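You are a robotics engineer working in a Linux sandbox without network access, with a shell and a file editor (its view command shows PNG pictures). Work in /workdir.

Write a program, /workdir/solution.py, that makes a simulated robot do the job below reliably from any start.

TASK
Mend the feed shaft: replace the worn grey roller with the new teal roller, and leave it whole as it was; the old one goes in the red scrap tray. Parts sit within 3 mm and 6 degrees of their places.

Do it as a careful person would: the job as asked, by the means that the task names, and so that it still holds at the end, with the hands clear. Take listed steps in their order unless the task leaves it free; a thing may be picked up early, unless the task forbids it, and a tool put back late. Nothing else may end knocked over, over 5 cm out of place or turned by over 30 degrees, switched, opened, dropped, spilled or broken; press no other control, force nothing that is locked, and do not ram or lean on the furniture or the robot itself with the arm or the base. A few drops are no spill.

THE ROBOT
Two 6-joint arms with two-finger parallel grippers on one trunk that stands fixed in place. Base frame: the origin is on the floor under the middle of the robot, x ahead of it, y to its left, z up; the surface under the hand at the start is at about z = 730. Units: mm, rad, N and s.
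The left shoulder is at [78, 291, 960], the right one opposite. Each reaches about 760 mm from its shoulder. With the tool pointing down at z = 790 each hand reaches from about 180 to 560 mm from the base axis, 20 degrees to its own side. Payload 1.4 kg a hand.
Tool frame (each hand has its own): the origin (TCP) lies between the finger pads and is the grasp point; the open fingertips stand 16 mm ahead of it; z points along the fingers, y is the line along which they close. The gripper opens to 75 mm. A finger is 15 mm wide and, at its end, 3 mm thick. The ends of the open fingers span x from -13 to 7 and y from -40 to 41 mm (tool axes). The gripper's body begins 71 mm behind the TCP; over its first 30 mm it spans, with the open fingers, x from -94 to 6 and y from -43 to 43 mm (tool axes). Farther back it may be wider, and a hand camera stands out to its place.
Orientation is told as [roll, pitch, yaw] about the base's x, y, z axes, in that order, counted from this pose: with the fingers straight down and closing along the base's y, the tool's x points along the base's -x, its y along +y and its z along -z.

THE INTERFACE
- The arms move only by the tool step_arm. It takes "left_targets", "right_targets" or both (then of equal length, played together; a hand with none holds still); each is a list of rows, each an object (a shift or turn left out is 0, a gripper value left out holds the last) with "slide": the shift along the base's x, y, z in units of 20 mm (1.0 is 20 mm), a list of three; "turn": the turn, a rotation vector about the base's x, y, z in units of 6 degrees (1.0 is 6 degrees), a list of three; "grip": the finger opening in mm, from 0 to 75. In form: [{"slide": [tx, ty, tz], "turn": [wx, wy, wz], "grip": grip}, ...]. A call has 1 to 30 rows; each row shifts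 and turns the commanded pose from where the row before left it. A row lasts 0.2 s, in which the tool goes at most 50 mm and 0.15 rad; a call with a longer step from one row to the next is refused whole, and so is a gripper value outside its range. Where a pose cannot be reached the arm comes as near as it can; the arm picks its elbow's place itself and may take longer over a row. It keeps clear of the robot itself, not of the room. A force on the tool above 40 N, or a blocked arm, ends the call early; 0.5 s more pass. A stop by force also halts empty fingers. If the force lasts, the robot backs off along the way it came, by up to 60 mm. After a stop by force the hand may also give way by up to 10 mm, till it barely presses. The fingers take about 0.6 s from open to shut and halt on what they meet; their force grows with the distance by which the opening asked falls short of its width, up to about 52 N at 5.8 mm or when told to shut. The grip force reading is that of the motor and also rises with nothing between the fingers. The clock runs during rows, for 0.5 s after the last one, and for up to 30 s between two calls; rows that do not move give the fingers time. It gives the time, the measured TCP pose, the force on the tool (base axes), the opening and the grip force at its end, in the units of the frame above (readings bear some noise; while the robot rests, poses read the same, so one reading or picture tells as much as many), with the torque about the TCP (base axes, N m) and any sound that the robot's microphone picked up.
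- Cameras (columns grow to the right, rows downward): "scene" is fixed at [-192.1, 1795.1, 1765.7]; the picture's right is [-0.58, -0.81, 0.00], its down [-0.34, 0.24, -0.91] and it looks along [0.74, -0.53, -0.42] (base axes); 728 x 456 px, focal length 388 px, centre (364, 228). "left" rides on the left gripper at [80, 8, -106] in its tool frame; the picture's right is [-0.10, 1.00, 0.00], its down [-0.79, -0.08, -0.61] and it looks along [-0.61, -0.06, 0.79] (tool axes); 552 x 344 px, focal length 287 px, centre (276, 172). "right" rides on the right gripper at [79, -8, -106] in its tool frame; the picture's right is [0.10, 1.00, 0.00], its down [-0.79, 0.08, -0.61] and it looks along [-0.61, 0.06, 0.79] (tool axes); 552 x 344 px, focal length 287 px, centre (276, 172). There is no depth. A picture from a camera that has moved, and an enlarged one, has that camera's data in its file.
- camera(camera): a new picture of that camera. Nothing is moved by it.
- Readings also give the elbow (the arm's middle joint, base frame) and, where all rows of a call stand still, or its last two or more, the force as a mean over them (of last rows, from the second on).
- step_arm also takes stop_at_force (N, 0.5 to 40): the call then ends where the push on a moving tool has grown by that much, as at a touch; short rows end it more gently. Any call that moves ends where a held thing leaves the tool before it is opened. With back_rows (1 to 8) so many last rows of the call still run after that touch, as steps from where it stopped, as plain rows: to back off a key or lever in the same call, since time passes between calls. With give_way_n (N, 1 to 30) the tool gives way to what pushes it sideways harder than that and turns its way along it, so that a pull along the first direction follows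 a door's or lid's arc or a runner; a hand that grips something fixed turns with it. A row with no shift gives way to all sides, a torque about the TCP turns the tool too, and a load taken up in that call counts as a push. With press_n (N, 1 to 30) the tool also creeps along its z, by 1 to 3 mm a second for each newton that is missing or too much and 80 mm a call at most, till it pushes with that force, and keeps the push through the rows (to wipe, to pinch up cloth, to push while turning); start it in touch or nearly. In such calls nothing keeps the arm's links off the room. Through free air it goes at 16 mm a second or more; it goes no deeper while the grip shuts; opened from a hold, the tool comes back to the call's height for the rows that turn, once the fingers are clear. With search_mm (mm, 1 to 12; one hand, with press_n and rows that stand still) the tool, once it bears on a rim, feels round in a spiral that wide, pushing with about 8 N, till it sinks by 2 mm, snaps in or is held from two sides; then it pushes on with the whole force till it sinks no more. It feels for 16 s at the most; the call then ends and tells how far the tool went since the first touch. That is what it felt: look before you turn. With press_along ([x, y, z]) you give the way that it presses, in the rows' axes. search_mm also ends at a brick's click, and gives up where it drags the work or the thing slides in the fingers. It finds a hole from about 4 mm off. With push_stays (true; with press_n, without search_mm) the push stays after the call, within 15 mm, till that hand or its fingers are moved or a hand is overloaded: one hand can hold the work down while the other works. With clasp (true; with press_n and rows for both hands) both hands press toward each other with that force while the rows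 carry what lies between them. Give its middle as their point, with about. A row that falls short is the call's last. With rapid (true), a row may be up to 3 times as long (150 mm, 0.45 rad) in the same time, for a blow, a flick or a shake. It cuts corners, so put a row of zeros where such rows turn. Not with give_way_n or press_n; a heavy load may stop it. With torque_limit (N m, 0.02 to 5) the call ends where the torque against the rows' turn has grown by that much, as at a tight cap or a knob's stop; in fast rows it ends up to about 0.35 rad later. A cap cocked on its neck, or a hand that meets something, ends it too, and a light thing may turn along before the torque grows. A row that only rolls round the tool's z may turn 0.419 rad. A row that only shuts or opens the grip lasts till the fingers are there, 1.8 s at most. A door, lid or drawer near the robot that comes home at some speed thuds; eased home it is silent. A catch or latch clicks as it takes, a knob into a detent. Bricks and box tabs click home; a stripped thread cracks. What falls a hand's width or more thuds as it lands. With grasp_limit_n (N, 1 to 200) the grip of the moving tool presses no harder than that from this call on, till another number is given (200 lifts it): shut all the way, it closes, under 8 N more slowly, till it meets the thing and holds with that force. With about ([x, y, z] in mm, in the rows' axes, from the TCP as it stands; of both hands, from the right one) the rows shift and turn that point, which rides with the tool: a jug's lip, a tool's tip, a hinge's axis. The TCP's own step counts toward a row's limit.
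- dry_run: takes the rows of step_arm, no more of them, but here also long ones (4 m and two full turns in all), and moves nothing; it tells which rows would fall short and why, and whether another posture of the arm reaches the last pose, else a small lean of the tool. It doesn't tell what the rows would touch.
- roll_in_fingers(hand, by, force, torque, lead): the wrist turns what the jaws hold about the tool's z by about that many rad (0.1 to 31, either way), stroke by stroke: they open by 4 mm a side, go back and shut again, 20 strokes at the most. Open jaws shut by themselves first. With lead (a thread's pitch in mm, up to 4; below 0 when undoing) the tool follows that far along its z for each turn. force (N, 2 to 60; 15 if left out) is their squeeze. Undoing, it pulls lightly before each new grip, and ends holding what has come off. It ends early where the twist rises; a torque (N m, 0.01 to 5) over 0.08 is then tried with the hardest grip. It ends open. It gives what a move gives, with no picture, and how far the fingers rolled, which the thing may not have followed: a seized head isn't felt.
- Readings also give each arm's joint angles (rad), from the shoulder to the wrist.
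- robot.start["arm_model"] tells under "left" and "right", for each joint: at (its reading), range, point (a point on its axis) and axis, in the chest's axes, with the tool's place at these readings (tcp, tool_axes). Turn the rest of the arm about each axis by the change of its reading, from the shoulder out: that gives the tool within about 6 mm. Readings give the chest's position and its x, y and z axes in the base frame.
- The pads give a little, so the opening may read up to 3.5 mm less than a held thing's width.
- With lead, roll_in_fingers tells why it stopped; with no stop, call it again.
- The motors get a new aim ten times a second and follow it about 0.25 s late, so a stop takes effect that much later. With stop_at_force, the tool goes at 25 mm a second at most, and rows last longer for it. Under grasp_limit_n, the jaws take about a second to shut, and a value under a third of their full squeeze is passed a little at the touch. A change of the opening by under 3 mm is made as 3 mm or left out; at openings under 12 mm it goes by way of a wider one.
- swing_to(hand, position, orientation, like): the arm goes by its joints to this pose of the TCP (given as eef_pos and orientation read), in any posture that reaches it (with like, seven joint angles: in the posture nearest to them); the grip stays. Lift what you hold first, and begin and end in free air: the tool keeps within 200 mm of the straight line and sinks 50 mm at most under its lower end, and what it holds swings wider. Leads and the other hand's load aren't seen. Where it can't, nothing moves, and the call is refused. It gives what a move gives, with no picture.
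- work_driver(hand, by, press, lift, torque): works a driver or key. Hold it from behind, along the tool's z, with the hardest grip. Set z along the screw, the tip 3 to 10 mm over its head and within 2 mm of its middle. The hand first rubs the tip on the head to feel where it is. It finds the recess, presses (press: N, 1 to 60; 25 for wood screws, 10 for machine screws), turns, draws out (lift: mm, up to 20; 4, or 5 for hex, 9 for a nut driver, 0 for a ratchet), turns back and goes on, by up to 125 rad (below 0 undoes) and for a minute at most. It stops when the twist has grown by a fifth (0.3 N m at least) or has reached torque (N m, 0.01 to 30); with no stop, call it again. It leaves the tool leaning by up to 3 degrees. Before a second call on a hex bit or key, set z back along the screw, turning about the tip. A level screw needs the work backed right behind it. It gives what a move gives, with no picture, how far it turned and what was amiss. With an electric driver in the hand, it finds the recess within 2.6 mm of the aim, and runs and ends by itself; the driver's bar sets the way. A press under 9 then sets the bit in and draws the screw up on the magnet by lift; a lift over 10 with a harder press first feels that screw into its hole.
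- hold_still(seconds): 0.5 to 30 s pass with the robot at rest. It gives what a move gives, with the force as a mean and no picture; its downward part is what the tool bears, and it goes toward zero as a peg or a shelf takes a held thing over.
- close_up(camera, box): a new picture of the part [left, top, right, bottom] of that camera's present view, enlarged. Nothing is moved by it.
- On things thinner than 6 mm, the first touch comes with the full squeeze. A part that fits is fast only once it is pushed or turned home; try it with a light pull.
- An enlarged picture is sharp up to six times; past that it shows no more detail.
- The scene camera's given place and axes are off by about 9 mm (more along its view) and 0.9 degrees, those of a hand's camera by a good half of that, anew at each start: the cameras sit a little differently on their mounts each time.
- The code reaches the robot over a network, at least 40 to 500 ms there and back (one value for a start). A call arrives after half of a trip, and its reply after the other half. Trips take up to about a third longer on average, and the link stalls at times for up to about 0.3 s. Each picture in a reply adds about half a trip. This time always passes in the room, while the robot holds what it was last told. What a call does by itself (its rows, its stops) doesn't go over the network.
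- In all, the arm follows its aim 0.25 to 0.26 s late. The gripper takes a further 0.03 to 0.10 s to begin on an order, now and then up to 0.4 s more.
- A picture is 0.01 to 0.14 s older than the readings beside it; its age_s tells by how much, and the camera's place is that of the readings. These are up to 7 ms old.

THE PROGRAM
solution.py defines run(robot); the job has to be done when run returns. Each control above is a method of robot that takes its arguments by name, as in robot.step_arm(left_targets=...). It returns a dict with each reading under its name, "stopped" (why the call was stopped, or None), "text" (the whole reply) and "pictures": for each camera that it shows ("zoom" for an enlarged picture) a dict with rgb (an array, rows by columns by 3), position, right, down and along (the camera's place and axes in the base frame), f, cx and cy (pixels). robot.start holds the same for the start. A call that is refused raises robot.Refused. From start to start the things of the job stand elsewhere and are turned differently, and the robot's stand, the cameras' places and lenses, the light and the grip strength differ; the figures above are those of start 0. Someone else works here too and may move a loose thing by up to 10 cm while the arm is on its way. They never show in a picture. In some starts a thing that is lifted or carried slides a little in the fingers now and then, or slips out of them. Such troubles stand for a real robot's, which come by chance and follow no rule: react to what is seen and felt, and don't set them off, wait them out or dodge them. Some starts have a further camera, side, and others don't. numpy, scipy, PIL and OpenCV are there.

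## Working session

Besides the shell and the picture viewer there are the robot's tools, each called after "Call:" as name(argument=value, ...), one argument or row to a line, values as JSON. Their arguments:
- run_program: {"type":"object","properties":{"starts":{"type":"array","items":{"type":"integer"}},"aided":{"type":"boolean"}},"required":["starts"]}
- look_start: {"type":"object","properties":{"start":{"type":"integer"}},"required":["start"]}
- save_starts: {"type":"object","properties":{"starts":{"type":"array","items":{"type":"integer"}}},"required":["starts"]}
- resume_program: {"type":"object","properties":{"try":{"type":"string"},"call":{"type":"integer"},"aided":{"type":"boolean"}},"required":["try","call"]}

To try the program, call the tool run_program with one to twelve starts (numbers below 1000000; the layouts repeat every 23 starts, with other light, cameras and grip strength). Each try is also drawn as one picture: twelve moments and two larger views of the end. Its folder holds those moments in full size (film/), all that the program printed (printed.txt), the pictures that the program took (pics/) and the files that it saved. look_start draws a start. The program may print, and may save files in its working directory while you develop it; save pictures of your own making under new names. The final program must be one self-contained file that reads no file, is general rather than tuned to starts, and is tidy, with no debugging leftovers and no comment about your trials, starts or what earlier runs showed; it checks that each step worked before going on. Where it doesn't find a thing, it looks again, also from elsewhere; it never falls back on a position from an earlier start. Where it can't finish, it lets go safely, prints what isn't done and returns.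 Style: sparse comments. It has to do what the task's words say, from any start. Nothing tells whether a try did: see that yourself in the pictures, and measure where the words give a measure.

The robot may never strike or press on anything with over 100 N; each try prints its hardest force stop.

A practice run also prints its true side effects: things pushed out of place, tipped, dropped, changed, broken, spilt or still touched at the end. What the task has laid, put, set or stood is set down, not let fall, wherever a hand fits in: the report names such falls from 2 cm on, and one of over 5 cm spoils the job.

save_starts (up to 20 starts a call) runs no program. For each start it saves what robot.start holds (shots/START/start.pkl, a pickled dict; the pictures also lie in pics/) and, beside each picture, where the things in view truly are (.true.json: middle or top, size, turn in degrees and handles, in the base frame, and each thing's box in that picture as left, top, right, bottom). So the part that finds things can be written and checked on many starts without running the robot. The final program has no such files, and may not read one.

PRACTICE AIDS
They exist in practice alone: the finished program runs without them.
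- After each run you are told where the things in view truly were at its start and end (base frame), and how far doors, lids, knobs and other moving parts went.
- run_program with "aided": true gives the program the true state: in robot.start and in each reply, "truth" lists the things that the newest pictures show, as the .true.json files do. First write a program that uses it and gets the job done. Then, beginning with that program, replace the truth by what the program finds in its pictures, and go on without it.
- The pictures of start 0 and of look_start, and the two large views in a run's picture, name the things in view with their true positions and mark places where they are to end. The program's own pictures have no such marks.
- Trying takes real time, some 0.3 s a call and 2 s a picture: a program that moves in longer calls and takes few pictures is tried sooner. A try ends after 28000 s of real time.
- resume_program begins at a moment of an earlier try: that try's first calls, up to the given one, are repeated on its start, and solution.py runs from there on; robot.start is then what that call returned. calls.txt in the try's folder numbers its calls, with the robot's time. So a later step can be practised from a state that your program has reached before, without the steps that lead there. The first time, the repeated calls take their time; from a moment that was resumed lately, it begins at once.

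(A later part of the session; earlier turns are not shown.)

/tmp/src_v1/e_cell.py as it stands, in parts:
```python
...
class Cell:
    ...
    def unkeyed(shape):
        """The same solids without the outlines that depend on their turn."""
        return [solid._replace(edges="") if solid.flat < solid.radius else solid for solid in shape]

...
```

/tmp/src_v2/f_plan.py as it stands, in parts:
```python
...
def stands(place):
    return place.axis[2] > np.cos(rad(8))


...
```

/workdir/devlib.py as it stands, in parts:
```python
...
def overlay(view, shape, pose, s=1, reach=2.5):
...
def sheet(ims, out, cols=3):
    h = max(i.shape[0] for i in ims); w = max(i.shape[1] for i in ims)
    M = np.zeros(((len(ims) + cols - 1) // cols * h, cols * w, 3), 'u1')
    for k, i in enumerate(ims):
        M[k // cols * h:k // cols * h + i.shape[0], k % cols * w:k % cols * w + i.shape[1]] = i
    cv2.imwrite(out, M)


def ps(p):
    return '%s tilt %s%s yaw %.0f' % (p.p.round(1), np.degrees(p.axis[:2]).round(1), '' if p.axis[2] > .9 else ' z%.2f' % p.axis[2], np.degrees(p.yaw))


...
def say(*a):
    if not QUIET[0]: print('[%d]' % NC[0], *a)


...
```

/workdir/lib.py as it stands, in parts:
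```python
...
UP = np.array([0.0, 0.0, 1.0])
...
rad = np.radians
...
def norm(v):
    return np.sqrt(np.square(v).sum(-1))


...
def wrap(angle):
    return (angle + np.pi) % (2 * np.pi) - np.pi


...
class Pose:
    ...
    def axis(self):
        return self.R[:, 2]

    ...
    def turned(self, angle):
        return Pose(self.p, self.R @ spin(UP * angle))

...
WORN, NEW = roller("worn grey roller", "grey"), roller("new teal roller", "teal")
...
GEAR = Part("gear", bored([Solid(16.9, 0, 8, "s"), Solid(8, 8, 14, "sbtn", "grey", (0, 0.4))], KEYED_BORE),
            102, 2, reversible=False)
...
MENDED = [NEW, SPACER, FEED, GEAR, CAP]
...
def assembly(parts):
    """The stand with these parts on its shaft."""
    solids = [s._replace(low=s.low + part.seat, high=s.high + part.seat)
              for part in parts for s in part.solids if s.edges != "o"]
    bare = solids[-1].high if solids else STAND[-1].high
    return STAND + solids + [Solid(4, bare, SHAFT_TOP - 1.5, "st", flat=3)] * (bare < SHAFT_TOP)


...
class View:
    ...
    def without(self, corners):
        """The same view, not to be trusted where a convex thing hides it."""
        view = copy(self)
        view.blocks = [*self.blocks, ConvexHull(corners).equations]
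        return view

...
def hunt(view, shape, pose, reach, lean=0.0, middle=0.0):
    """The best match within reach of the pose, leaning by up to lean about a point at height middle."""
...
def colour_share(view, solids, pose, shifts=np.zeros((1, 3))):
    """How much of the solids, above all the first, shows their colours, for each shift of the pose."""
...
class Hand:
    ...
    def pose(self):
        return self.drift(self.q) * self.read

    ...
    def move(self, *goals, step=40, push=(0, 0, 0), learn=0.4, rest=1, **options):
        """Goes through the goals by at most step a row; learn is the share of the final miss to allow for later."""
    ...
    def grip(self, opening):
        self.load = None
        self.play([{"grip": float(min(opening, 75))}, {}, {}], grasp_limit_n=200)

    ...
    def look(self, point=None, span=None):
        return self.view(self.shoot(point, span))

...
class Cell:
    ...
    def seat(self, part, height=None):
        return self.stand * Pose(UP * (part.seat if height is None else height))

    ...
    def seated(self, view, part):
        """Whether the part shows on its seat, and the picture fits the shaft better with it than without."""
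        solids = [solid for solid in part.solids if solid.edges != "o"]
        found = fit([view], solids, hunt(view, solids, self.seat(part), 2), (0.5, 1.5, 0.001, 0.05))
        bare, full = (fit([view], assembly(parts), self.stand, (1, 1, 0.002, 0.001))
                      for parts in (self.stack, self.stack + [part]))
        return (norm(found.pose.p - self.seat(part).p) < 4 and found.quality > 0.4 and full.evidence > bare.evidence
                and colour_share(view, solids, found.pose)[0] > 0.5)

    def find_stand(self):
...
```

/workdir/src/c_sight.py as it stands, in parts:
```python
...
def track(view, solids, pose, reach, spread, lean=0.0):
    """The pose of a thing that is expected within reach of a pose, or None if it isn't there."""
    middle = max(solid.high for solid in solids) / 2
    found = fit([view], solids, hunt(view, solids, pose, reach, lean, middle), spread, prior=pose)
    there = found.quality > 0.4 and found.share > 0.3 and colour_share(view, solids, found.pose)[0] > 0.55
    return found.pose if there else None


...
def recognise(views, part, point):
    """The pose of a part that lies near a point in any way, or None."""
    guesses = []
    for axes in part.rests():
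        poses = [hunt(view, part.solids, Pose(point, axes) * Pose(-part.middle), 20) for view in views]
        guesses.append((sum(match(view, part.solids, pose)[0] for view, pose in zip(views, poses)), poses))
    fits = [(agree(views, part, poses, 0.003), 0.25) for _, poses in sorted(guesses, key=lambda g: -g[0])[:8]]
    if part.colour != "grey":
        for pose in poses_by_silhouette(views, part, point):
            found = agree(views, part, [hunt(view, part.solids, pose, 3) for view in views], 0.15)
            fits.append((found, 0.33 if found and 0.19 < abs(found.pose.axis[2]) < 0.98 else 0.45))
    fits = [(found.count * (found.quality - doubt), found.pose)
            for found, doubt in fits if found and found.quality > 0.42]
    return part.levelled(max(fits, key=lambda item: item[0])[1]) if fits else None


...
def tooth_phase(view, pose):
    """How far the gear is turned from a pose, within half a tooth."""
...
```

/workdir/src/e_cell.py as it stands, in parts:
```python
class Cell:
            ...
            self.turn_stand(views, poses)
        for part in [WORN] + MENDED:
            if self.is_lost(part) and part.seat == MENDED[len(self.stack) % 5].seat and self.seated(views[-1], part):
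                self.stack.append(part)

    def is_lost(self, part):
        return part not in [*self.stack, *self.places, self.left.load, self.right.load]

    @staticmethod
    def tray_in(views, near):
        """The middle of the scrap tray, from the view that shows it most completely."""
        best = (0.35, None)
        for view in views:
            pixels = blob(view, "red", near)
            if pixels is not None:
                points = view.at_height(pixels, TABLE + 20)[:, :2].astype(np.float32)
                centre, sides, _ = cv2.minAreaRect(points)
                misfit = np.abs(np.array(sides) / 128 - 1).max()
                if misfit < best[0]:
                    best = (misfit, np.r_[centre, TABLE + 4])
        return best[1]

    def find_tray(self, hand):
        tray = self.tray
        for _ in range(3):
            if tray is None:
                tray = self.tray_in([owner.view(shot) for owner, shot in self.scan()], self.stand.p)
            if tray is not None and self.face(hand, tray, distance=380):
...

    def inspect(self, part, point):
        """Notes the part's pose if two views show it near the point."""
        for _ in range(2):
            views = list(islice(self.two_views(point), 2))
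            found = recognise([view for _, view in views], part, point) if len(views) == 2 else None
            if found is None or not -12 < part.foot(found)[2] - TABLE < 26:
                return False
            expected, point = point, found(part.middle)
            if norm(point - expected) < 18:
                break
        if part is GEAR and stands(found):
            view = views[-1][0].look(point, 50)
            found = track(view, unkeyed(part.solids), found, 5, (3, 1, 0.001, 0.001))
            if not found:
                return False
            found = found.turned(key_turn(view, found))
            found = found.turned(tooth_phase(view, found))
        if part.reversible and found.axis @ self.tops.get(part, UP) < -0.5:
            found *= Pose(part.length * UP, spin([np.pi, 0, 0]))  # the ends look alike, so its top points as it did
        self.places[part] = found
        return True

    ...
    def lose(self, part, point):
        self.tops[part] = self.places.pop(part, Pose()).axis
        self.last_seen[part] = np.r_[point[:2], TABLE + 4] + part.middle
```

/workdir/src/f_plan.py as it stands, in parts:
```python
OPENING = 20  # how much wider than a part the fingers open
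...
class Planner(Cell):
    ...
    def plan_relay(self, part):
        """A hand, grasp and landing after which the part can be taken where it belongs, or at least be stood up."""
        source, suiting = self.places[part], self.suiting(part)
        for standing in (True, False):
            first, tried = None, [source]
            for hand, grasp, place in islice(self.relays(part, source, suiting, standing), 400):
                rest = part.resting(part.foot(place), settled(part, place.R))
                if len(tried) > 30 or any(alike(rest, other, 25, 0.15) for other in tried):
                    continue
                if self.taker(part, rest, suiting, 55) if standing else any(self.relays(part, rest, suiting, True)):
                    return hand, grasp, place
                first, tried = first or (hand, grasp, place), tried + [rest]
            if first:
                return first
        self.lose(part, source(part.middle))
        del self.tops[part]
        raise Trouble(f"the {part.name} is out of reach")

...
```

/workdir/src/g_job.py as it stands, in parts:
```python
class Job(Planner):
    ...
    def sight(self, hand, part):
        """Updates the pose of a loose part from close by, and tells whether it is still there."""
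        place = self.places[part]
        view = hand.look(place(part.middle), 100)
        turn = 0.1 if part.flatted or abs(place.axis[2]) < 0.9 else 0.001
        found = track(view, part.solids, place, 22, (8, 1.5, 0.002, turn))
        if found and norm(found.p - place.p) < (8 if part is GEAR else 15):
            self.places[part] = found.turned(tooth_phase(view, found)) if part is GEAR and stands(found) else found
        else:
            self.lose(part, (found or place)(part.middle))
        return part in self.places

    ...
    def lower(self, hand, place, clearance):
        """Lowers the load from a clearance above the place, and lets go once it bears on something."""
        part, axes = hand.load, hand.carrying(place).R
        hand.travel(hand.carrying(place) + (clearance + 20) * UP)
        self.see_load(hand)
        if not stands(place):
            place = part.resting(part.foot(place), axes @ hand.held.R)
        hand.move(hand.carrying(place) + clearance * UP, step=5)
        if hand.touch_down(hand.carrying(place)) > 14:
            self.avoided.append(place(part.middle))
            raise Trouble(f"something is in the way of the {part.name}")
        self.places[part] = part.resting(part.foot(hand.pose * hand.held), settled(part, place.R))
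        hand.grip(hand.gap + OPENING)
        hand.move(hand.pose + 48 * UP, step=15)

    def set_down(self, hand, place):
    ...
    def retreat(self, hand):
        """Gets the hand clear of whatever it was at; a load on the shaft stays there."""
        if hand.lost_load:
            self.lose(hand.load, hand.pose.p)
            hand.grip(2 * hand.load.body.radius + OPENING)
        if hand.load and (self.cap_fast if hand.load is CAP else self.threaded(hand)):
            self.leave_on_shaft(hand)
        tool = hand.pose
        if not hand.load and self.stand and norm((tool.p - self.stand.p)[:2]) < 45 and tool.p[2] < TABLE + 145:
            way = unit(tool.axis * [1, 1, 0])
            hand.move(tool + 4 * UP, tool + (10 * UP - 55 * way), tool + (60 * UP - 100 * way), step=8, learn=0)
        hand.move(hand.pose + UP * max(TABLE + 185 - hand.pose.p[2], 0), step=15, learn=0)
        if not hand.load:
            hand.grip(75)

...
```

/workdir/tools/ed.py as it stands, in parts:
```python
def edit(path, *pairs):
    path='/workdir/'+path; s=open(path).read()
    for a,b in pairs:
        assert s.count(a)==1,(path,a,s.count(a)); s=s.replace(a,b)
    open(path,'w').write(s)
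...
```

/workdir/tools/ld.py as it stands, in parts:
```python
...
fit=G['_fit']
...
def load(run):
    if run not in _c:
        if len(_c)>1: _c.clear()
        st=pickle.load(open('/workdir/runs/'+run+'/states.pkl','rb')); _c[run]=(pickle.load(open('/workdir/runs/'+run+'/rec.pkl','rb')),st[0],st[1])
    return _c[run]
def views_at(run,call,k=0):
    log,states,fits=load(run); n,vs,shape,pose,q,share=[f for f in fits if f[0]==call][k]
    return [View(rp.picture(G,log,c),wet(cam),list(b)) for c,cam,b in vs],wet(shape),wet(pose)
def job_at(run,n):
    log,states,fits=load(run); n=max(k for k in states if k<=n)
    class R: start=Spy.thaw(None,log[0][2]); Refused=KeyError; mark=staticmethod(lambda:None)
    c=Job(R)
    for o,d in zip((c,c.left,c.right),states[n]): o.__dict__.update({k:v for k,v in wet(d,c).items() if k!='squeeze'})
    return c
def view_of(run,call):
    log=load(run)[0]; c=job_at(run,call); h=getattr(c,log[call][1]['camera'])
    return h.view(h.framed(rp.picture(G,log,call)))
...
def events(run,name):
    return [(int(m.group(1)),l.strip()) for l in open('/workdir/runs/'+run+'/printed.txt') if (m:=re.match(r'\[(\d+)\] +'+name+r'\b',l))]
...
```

```bash
cd /workdir; cp -r src /tmp/src_056; cat > /tmp/e1.py <<'EOF'
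import sys; sys.path.insert(0,'/tmp')
from ed import *
edit('src/c_sight.py',("0.33 if found and 0.19 < abs(found.pose.axis[2]) < 0.98 else 0.45","0.33 if found and abs(found.pose.axis[2]) < 0.98 else 0.45"))
edit('src/e_cell.py',
("""        self.tops[part] = self.places.pop(part, Pose()).axis
""","""        self.places.pop(part, None)
"""),
("""        if part is GEAR and stands(found):
            view = views[-1][0].look(point, 50)
            found = track(view, unkeyed(part.solids), found, 5, (3, 1, 0.001, 0.001))
            if not found:
                return False
            found = found.turned(key_turn(view, found))
            found = found.turned(tooth_phase(view, found))
""","""        if part is GEAR and stands(found) and not (found := self.gear_by_key(views[-1][0], found)):
            return False
"""),
("""    def inspect(self, part, point):
""","""    @staticmethod
    def gear_by_key(hand, place):
        \"\"\"The standing gear's pose with its turn found afresh: roughly by its key, finely by its teeth.\"\"\"
        view = hand.look(place(GEAR.middle), 50)
        found = track(view, unkeyed(GEAR.solids), place, 5, (3, 1, 0.001, 0.001))
        if not found:
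            return None
        found = found.turned(key_turn(view, found))
        return found.turned(tooth_phase(view, found))

    def inspect(self, part, point):
"""))
edit('src/f_plan.py',("        del self.tops[part]\n","        self.tops.pop(part, None)\n"))
edit('src/g_job.py',
("""        if found and norm(found.p - place.p) < (8 if part is GEAR else 15):
            self.places[part] = found.turned(tooth_phase(view, found)) if part is GEAR and stands(found) else found
        else:
""","""        there = found and norm(found.p - place.p) < (8 if part is GEAR else 15)
        if there and part is GEAR and stands(found):
            found = found.turned(tooth_phase(view, found))
            afresh = self.setbacks < 5 and self.gear_by_key(hand, found)
            there = not afresh or abs(wrap(afresh.yaw - found.yaw)) < rad(6)
        if there:
            self.places[part] = found
        else:
"""),
("""tells whether it is still there.""","""tells whether it still lies as it did."""),
("""        hand.grip(hand.gap + OPENING)
        hand.move(hand.pose + 48 * UP, step=15)
""","""        self.tops[part] = self.places[part].axis
        hand.grip(hand.gap + OPENING)
        hand.move(hand.pose + 48 * UP, step=15)
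"""),
("""            self.lose(hand.load, hand.pose.p)
""","""            self.lose(hand.load, hand.pose.p)
            self.tops.pop(hand.load, None)
"""))
EOF
python3 /tmp/e1.py; cat >> devlib.py <<'EOF'


_key_turn = key_turn


def key_turn(view, pose):
    r = _key_turn(view, pose); say('   key_turn %.1f' % np.degrees(wrap(r))); return r
EOF
./build.sh devlib.py exp_main.py; cat /tmp/pl.sh /tmp/post.sh /tmp/fk.sh; grep -n "Setback" runs/056_start9[45]/printed.txt runs/056_start45/printed.txt
```

```text
#!/bin/bash
# pl.sh RUN from to
grep -vE '^  ! [0-9]+ stops so far[^|]*$' /workdir/runs/$1/printed.txt | sed -E 's/ *\| stops so far: [0-9]+, the hardest at [0-9]+ N//; s/stops so far: [0-9]+, the hardest at [0-9]+ N \| //; s/  +/ /g' | awk -v a=${2:-0} -v b=${3:-9999} '{ if (match($0,/[0-9]+/) && ($0 ~ /^\[/ || $0 ~ /^ !/)) n=substr($0,RSTART,RLENGTH)+0; if (n>=a && n<=b) print }' | cut -c1-170
#!/bin/bash
# post.sh NNN: makes log.txt the printed.txt of that batch
for d in /workdir/runs/$1_*; do [ -f $d/log.txt ] && cp $d/log.txt $d/printed.txt; done
#!/bin/bash
# fk.sh A B opts : two ranges in parallel
cd /workdir; export OMP_NUM_THREADS=1 OPENBLAS_NUM_THREADS=1; a=$1; b=$2; shift; shift
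python3 fake.py $a "$@" > /tmp/f1.txt 2>&1 & python3 fake.py $b "$@" > /tmp/f2.txt 2>&1; wait; cat /tmp/f1.txt /tmp/f2.txt
runs/056_start94/printed.txt:160:Setback: the fingers missed the cap
runs/056_start94/printed.txt:166:Setback: the cap is out of reach
runs/056_start95/printed.txt:145:Setback: the gear isn't on its seat
runs/056_start45/printed.txt:57:Setback: the new teal roller isn't where it was
runs/056_start45/printed.txt:70:Setback: the right hand didn't get where it should
```

```bash
cd /workdir; sed -n 132,156p runs/056_start95/printed.txt | cut -c1-170; echo; sed -n 152,176p runs/056_start94/printed.txt | cut -c1-170
```

```text
[291]    sight True <[502.8  37.6 729.8] tilt [-0. -0.] yaw 134> q [0.74] F [-1.  0.  0.] gap 55.2
[295]    close_on   q [] F [-2.  1.  2.] gap 31.9
[297]    see_load  <[ 6.9  1.8 19. ] tilt [-27.7  -7.4] z-0.87 yaw -165> q [0.82 0.83] F [ 1. -0. -2.] gap 31.9
[297] put_on L
[301]    sight_stand   q [0.87] F [1. 0. 1.] gap 74.8
[301]    watch True  q [0.87] F [1. 0. 1.] gap 74.8
[303]    see_load  <[ 6.6  1.7 19.1] tilt [-27.7  -7.4] z-0.87 yaw -165> q [0.78 0.79] F [0. 0. 1.] gap 31.9
[306]    gauge  <[  3.3   1.  131.1] tilt [-0.  0.] yaw -0> q [0.81 0.87 1.  ] F [-1.  0.  1.] gap 31.9
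[310]    gauge  <[  0.5   0.6 126.7] tilt [-0.1  0. ] yaw -0> q [0.83 0.89 1.  ] F [-4.  5. -0.] gap 31.9
[311]    feel_down  <[ -0.3   0.  101.1] tilt [0.3 0.1] yaw -0> q [] F [-1. -1.  8.] gap 31.9
[311]    threaded True  q [] F [-1. -1.  8.] gap 31.9
[314]    sight_stand   q [0.78] F [ 4. -4. -1.] gap 51.7
[314]    seated False  q [0.8  0.78 0.78]
Setback: the gear isn't on its seat
[314] recover
[324]    seated True  q [0.77 0.73 0.75]
[324]    find_stand  <[459.  -87.9 730.7] tilt [0.3 0.4] yaw 126> [533.47 161.22 734.  ] 4 q [0.77 0.73 0.75]
[324] pick L cap G(yaw -190 pitch 30)
[327]    sight True <[445.9   7.4 730.6] tilt [-0.  0.] yaw 133> q [0.94] F [-0.  1.  1.] gap 36.7
[331]    close_on   q [] F [-1. -1.  3.] gap 15.6
[333]    see_load  <[ 5.4 -0.8 20. ] tilt [-28.1   5. ] z-0.87 yaw 170> q [0.77 0.79] F [ 1. -0. -2.] gap 15.6
[333] put_on L
[337]    sight_stand   q [0.83] F [-0. -0.  1.] gap 74.8
[337]    watch True  q [0.83] F [-0. -0.  1.] gap 74.8
[339]    see_load  <[ 5.4 -0.8 19.7] tilt [-28.1   5. ] z-0.87 yaw 170> q [1. 1.] F [ 4. -3. -0.] gap 15.6

[323]    gauge  <[ -0.7  -0.3 128. ] tilt [0.  0.2] yaw 0> q [0.76 0.8  0.77] F [-4.  2.  0.] gap 31.8
[324]    feel_down  <[  0.7   0.3 109.5] tilt [-0.3  0.2] yaw -0> q [] F [-0. -1.  1.] gap 31.8
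[324]    threaded True  q [] F [-0. -1.  1.] gap 31.8
[325]    feel_down  <[  0.9  -0.2 101.8] tilt [-0.3 -0.1] yaw -0> q [] F [-0.  0.  6.] gap 31.8
[328]    sight_stand   q [0.74] F [ 3. -3.  0.] gap 51.8
[328]    seated True  q [0.87 0.74 0.82]
[328] pick L cap G(yaw 80 pitch 30)
[332]    sight True <[428.6  38.7 730.8] tilt [-0. -0.] yaw -105> q [1.] F [ 0. -0.  2.] gap 36.6
Setback: the fingers missed the cap
[339] recover
[348]    seated False  q [0.38 0.88 0.79]
[348]    find_stand  <[413.9 -56.8 731.9] tilt [0.3 0.3] yaw -140> [294.59 105.73 734.  ] 4 q [0.38 0.88 0.79]
[348] find cap
[356]    inspect True <[379.2   3.6 729.1] tilt [ 0. -0.] yaw 8> q [0.42 0.3  0.35]
Setback: the cap is out of reach
[356] recover
[365]    seated False  q [0.46 0.83 0.79]
[365]    find_stand  <[413.6 -56.4 731.5] tilt [0.5 0.3] yaw -140> [294.59 105.73 734.  ] 4 q [0.46 0.83 0.79]
[365] find cap
[369]    inspect True <[378.9   3.4 729.6] tilt [-0.  0.] yaw 4> q [0.59 0.73 0.43]
[369] pick R cap G(yaw 70 pitch 10)
[373]    sight True <[378.8   1.6 732.4] tilt [0. 0.] yaw 4> q [1.] F [-4. -5.  0.] gap 37.0
[377]    close_on   q [] F [2. 1. 2.] gap 15.9
[379]    see_load  <[ 1.1  1.7 17.7] tilt [-3.3 -9.3] z-0.99 yaw 70> q [0.97 0.97] F [ 0.  1. -3.] gap 15.9
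[379] set_down R <[329.6 -14.4 730. ] tilt [-0. -0.] yaw -23>
```

```bash
cd /workdir; cat > /tmp/t1.py <<'EOF'
exec(open('/tmp/ld.py').read())
run='056_start95'
log,states,fits=load(run)
ims=[]
for k,f in enumerate([f for f in fits if f[0]==314]):
    vs,shape,pose=views_at(run,314,k)
    r=fit(vs,shape,pose,(0.01,0.01,1e-4,1e-4),(2.5,))
    print(k,ps(pose),round(f[4],2),r.count,round(r.evidence,1),colour_share(vs[0],shape,pose))
    ims.append(overlay(vs[0],shape,pose,1))
sheet(ims[-3:],'/workdir/v/a.png',3)
EOF
python3 /tmp/t1.py
```

```text
0 [459.3 -90.8 731.2] tilt [-0.3  0.4] yaw 126 0.78 380 206.0 [0.89]
1 [458.3 -90.6 833.4] tilt [-0.3  0.4] yaw 126 0.8 65 38.8 [1.]
2 [459.3 -90.9 731.2] tilt [-0.3  0.4] yaw 126 0.78 380 203.0 [0.89]
3 [459.2 -90.8 731.3] tilt [-0.3  0.4] yaw 126 0.78 371 196.2 [0.93]
```

View /workdir/v/a.png

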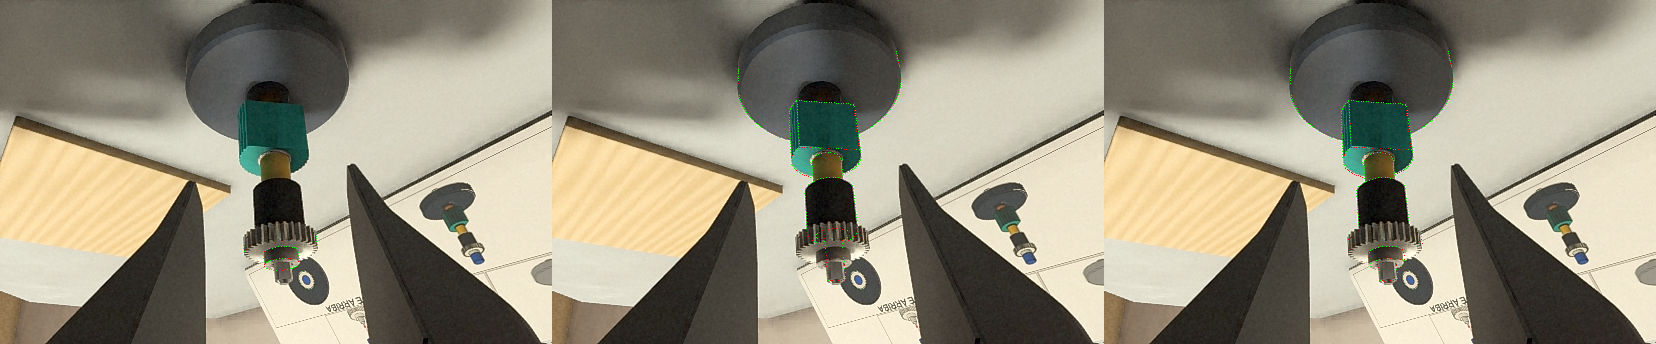

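```bash
cd /workdir; cat > /tmp/t2.py <<'EOF'
exec(open('/tmp/ld.py').read())
import glob,os
out=[]
for d in sorted(glob.glob('/workdir/runs/05[3-6]_*')):
    run=os.path.basename(d)
    if not os.path.exists(d+'/states.pkl'): continue
    for n,l in events(run,'seated'):
        log,states,fits=load(run)
        fs=[f for f in fits if f[0]==n]
        if len(fs)<3: continue
        try:
            c=job_at(run,n-1); vs,shape,pose=views_at(run,n,len(fs)-3)
        except Exception as e: continue
        nm=[p.name for p in MENDED if [s for s in p.solids if s.edges!='o']==list(shape)]
        rs=[]
        for k in (-3,-2,-1):
            vs,shape,pose=views_at(run,n,len(fs)+k); r=fit(vs,shape,pose,(0.01,0.01,1e-4,1e-4),(2.5,)); rs.append((r,colour_share(vs[0],shape,pose)[0]))
        out.append((nm,l.split()[2],round(rs[0][0].quality,2),round(float(rs[0][1]),2),round(rs[2][0].evidence-rs[1][0].evidence),run,n))
import collections
for key in sorted(set((str(o[0]),o[1]) for o in out)):
    os_=[o for o in out if (str(o[0]),o[1])==key]
    print(key,len(os_))
    if key[1]=='False': print('   ',[o[2:] for o in os_][:14])
    else: print('   q',np.percentile([o[2] for o in os_],[0,10,50]),'diff',np.percentile([o[4] for o in os_],[0,10,50]))
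EOF
python3 /tmp/t2.py 2>&1 | tail -30
```

```text
("['cap']", 'False') 2
    [(np.float64(0.38), 0.0, -18, '056_start94', 348), (np.float64(0.46), 0.0, -9, '056_start94', 365)]
("['cap']", 'True') 12
   q [0.67 0.67 0.71] diff [14.  14.6 23. ]
("['feed roller']", 'True') 12
   q [0.76 0.8  0.89] diff [40.  41.2 57.5]
("['gear']", 'False') 1
    [(np.float64(0.85), 1.0, -7, '056_start95', 314)]
("['gear']", 'True') 12
   q [0.75 0.8  0.88] diff [ 4.  13.5 19.5]
("['new teal roller']", 'False') 1
    [(np.float64(0.17), 0.0, -62, '056_start45', 155)]
("['new teal roller']", 'True') 12
   q [0.5  0.54 0.69] diff [48.  50.  57.5]
("['spacer']", 'True') 12
   q [0.66 0.68 0.82] diff [ 4.   6.7 17. ]
('[]', 'True') 1
   q [0.75 0.75 0.75] diff [-88. -88. -88.]
```

```bash
cd /workdir; cat > /tmp/t3.py <<'EOF'
exec(open('/tmp/ld.py').read())
import glob,os
def feats(c,view,stack,part):
    solids=[s for s in part.solids if s.edges!='o']
    found=fit([view],solids,hunt(view,solids,c.seat(part),2),(0.5,1.5,0.001,0.05))
    bare,full=(fit([view],assembly(p),c.stand,(1,1,0.002,0.001)) for p in (stack,stack+[part]))
    return round(float(norm(found.pose.p-c.seat(part).p)),1),round(float(found.quality),2),round(float(colour_share(view,solids,found.pose)[0]),2),round(float(full.evidence-bare.evidence))
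out=[]
for d in sorted(glob.glob('/workdir/runs/05[03-6]_*')+glob.glob('/workdir/runs/04[89]_*'))[int(sys.argv[1])::2]:
    run=os.path.basename(d)
    if not os.path.exists(d+'/states.pkl'): continue
    for n,l in events(run,'seated'):
        try:
            c=job_at(run,n); view=view_of(run,n)
        except Exception as e: continue
        k=len(c.stack)
        if WORN in c.stack or k>4: continue
        ok='True' in l
        out.append((MENDED[k].name,ok,feats(c,view,c.stack,MENDED[k]),run,n))
        if ok and k<4: out.append((MENDED[k+1].name,None,feats(c,view,c.stack+[MENDED[k]],MENDED[k+1]),run,n))
pickle.dump(out,open('/tmp/seat%s.pkl'%sys.argv[1],'wb'))
EOF
export OMP_NUM_THREADS=1; (python3 /tmp/t3.py 0 & python3 /tmp/t3.py 1; wait) 2>&1 | tail -5; python3 - <<'EOF'
import pickle,numpy as np
out=pickle.load(open('/tmp/seat0.pkl','rb'))+pickle.load(open('/tmp/seat1.pkl','rb'))
for nm in sorted(set(o[0] for o in out)):
    pos=np.array([o[2] for o in out if o[0]==nm and o[1]])
    print(nm,len(pos),'pos min',pos.min(0),'p10',np.percentile(pos,10,axis=0).round(2))
    print('   weak pos',[o[2:] for o in out if o[0]==nm and o[1] and o[2][3]<3])
    neg=[o for o in out if o[0]==nm and not o[1]]
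    print('   neg',len(neg),[(o[1],)+o[2:] for o in neg if o[2][0]<4 and o[2][1]>0.4 and o[2][2]>0.5])
EOF
```

```text
cap 32 pos min [  0.8   0.2   0.  -18. ] p10 [  1.1    0.27   0.   -15.9 ]
   weak pos [((1.1, 0.45, 0.0, -13), '050_start37', 282), ((1.7, 0.24, 0.0, -13), '050_start42', 276), ((2.0, 0.2, 0.0, -13), '050_start49', 293), ((1.7, 0.41, 0.0, -4), '050_start54', 285), ((2.2, 0.43, 0.0, -11), '055_start114', 326), ((1.5, 0.46, 0.0, -12), '055_start160', 315), ((1.3, 0.31, 0.0, -12), '055_start20', 275), ((1.3, 0.27, 0.0, -4), '055_start45', 298), ((1.9, 0.48, 0.0, -5), '055_start69', 273), ((1.7, 0.45, 0.0, -16), '055_start97', 296), ((1.5, 0.52, 0.0, -5), '056_start160', 368), ((1.1, 0.4, 0.0, -9), '056_start45', 396), ((0.8, 0.38, 0.0, -11), '056_start82', 311), ((2.4, 0.27, 0.0, -13), '056_start88', 302), ((1.2, 0.45, 0.0, -3), '056_start92', 316), ((1.7, 0.33, 0.0, -6), '056_start95', 324), ((1.7, 0.49, 0.0, -6), '050_start31', 283), ((1.7, 0.43, 0.0, -18), '050_start38', 288), ((0.8, 0.35, 0.0, -1), '050_start47', 288), ((2.3, 0.51, 0.09, -8), '050_start51', 304), ((1.6, 0.41, 0.0, -11), '055_start104', 310), ((1.1, 0.43, 0.0, -5), '055_start137', 384), ((1.7, 0.42, 0.0, -7), '055_start183', 379), ((1.6, 0.38, 0.0, -16), '055_start22', 356), ((1.3, 0.56, 0.0, -2), '055_start68', 347), ((1.3, 0.37, 0.0, -8), '055_start91', 328), ((1.1, 0.29, 0.0, -16), '056_start101', 309), ((1.0, 0.39, 0.0, -15), '056_start206', 357), ((1.4, 0.52, 0.0, -11), '056_start68', 490), ((2.6, 0.33, 0.0, -1), '056_start84', 321), ((3.1, 0.33, 0.0, -13), '056_start89', 317), ((1.5, 0.46, 0.0, -6), '056_start94', 328)]
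   neg 34 []
feed roller 32 pos min [  0.7    0.13   0.   -49.  ] p10 [  1.11   0.16   0.   -37.9 ]
   weak pos [((2.9, 0.21, 0.18, -33), '050_start37', 224), ((2.6, 0.18, 0.09, -38), '050_start42', 214), ((1.3, 0.16, 0.09, -49), '050_start49', 234), ((3.0, 0.22, 0.0, -33), '050_start54', 229), ((2.7, 0.29, 0.09, -34), '055_start114', 261), ((2.0, 0.23, 0.0, -29), '055_start160', 254), ((3.2, 0.28, 0.36, -22), '055_start20', 212), ((2.0, 0.22, 0.0, -36), '055_start45', 249), ((4.0, 0.23, 0.27, -27), '055_start69', 212), ((2.5, 0.14, 0.0, -32), '055_start97', 226), ((2.1, 0.28, 0.0, -27), '056_start160', 259), ((2.2, 0.34, 0.27, -21), '056_start45', 305), ((2.0, 0.28, 0.0, -31), '056_start82', 220), ((2.1, 0.28, 0.18, -27), '056_start88', 212), ((1.0, 0.21, 0.55, -23), '056_start92', 225), ((1.7, 0.28, 0.09, -31), '056_start95', 227), ((0.8, 0.15, 0.09, -41), '050_start31', 225), ((2.0, 0.21, 0.64, -21), '050_start38', 226), ((1.5, 0.3, 0.0, -29), '050_start47', 233), ((1.3, 0.13, 0.0, -34), '050_start51', 246), ((2.3, 0.32, 0.18, -31), '055_start104', 249), ((2.3, 0.25, 0.0, -34), '055_start137', 321), ((2.3, 0.26, 0.0, -38), '055_start183', 297), ((1.3, 0.3, 0.0, -16), '055_start22', 245), ((1.8, 0.35, 0.0, -37), '055_start68', 283), ((1.8, 0.37, 0.0, -34), '055_start91', 250), ((1.8, 0.2, 0.0, -26), '056_start101', 216), ((2.2, 0.23, 0.0, -33), '056_start206', 251), ((1.1, 0.37, 0.0, -24), '056_start68', 248), ((0.7, 0.31, 0.18, -20), '056_start84', 232), ((2.3, 0.31, 0.36, -18), '056_start89', 225), ((1.2, 0.33, 0.09, -29), '056_start94', 240)]
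   neg 32 []
gear 32 pos min [  0.2    0.12   0.91 -48.  ] p10 [  1.61   0.15   1.   -46.  ]
   weak pos [((2.6, 0.3, 1.0, -31), '050_start37', 252), ((3.3, 0.2, 1.0, -22), '050_start42', 245), ((2.1, 0.27, 1.0, -46), '050_start49', 266), ((2.6, 0.15, 1.0, -47), '050_start54', 258), ((2.4, 0.15, 1.0, -48), '055_start114', 294), ((2.7, 0.25, 1.0, -40), '055_start160', 283), ((1.9, 0.2, 1.0, -30), '055_start20', 241), ((2.1, 0.12, 1.0, -34), '055_start45', 280), ((2.3, 0.23, 1.0, -33), '055_start69', 241), ((2.0, 0.15, 1.0, -42), '055_start97', 258), ((0.2, 0.17, 1.0, -38), '056_start160', 288), ((2.4, 0.28, 1.0, -47), '056_start45', 333), ((2.8, 0.33, 1.0, -40), '056_start82', 248), ((2.0, 0.31, 1.0, -37), '056_start88', 241), ((2.9, 0.25, 1.0, -28), '056_start92', 253), ((1.7, 0.18, 1.0, -39), '056_start95', 255), ((2.4, 0.17, 1.0, -41), '050_start31', 255), ((2.4, 0.33, 1.0, -36), '050_start38', 255), ((1.0, 0.22, 1.0, -38), '050_start47', 261), ((2.0, 0.13, 1.0, -38), '050_start51', 274), ((1.9, 0.42, 1.0, -38), '055_start104', 278), ((1.2, 0.14, 1.0, -37), '055_start137', 350), ((2.0, 0.43, 1.0, -36), '055_start183', 345), ((2.1, 0.22, 1.0, -38), '055_start22', 293), ((2.1, 0.21, 1.0, -46), '055_start68', 311), ((2.8, 0.31, 1.0, -35), '055_start91', 279), ((2.4, 0.18, 0.91, -45), '056_start101', 245), ((1.6, 0.2, 1.0, -33), '056_start206', 279), ((1.7, 0.28, 1.0, -36), '056_start68', 276), ((3.4, 0.34, 0.91, -40), '056_start84', 263), ((2.6, 0.2, 1.0, -30), '056_start89', 253), ((2.4, 0.39, 1.0, -32), '056_start94', 268)]
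   neg 33 [(None, (2.9, 0.47, 1.0, -18), '055_start160', 254), (None, (2.9, 0.42, 1.0, -20), '056_start160', 259), (False, (0.7, 0.8, 1.0, -6), '056_start95', 314), (None, (2.1, 0.48, 1.0, -13), '055_start91', 250)]Traceback (most recent call last):
  File "<stdin>", line 5, in <module>
    return umr_minimum(a, axis, None, out, keepdims, initial, where)
ValueError: zero-size array to reduction operation minimum which has no identity
```

```bash
cd /workdir; cat > /tmp/e2.py <<'EOF'
import sys; sys.path.insert(0,'/tmp')
from ed import *
edit('src/e_cell.py',
("""Whether the part shows on its seat, and the picture fits the shaft better with it than without.""","""Whether the part shows on its seat; it counts how much better the shaft's outline fits with the part."""),
("""        return (norm(found.pose.p - self.seat(part).p) < 4 and found.quality > 0.4 and full.evidence > bare.evidence
                and colour_share(view, solids, found.pose)[0] > 0.5)
""","""        plain = found.quality + (full.evidence - bare.evidence) / 100 > 0.52
        return plain and norm(found.pose.p - self.seat(part).p) < 4 and colour_share(view, solids, found.pose)[0] > 0.5
"""))
EOF
python3 /tmp/e2.py; ./build.sh devlib.py exp_main.py; awk 'length>120' lib.py; grep -n "key_turn\|tooth_phase\|def look\|gear_by_key\|def inspect\|def sight\|def seated" fake.py; time /tmp/fk.sh 0-10 11-21 | cut -c1-150
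```

```text
120:    def sight_stand(s,hand):
125:    def seated(s,view,part): return norm(s.W.at[part].p-s.seat(part).p)<4
132:    def sight(s,hand,part):
0  ok picks 10 [160, 132, 104, 188] calls 208 t 427 cpu 6 
1  ok picks 11 [104, 118, 76, 62, 188] calls 221 t 455 cpu 7 
2  ok picks 11 [192, 91, 160, 33, 162] calls 219 t 449 cpu 8 HIT leaflet right @pick<pick
3  ok picks 11 [118, 188, 132, 76, 90] calls 221 t 456 cpu 7 
4  ok picks 11 [118, 230, 174, 76, 160] calls 222 t 456 cpu 8 
5  ok picks 11 [90, 118, 76, 174, 159] calls 221 t 448 cpu 6 
6  ok picks 10 [76, 76, 160, 146] calls 207 t 423 cpu 6 
7  ok picks 11 [160, 90, 62, 118, 62] calls 223 t 468 cpu 7 
8  ok picks 11 [104, 118, 76, 62, 48] calls 223 t 457 cpu 7 
9  ok picks 11 [184, 55, 65, 144, 95] calls 221 t 454 cpu 7 
10  ok picks 11 [118, 76, 62, 132, 76] calls 222 t 460 cpu 7 
11  ok picks 11 [59, 80, 38, 22, 108] calls 221 t 457 cpu 7 
12  ok picks 11 [118, 76, 76, 202, 129] calls 223 t 454 cpu 6 
13  ok picks 11 [183, 182, 64, 37, 89] calls 222 t 456 cpu 7 short left miss 0 [ 165.  217. 1143.] @take_off
14  ok picks 10 [125, 184, 73, 64] calls 208 t 431 cpu 6 
15  ok picks 11 [90, 104, 76, 160, 216] calls 220 t 453 cpu 7 
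16  ok picks 11 [132, 76, 76, 90, 48] calls 225 t 466 cpu 8 
17  ok picks 11 [117, 67, 65, 89, 52] calls 222 t 452 cpu 7 
18  ok picks 10 [198, 141, 52, 47] calls 209 t 435 cpu 6 
19  ok picks 10 [160, 118, 90, 76] calls 206 t 420 cpu 6 
20  ok picks 11 [160, 230, 104, 174, 230] calls 222 t 459 cpu 7 
21  ok picks 11 [119, 179, 72, 70, 129] calls 223 t 463 cpu 8 
real	1m17.457s
user	2m32.453s
sys	0m0.232s
```

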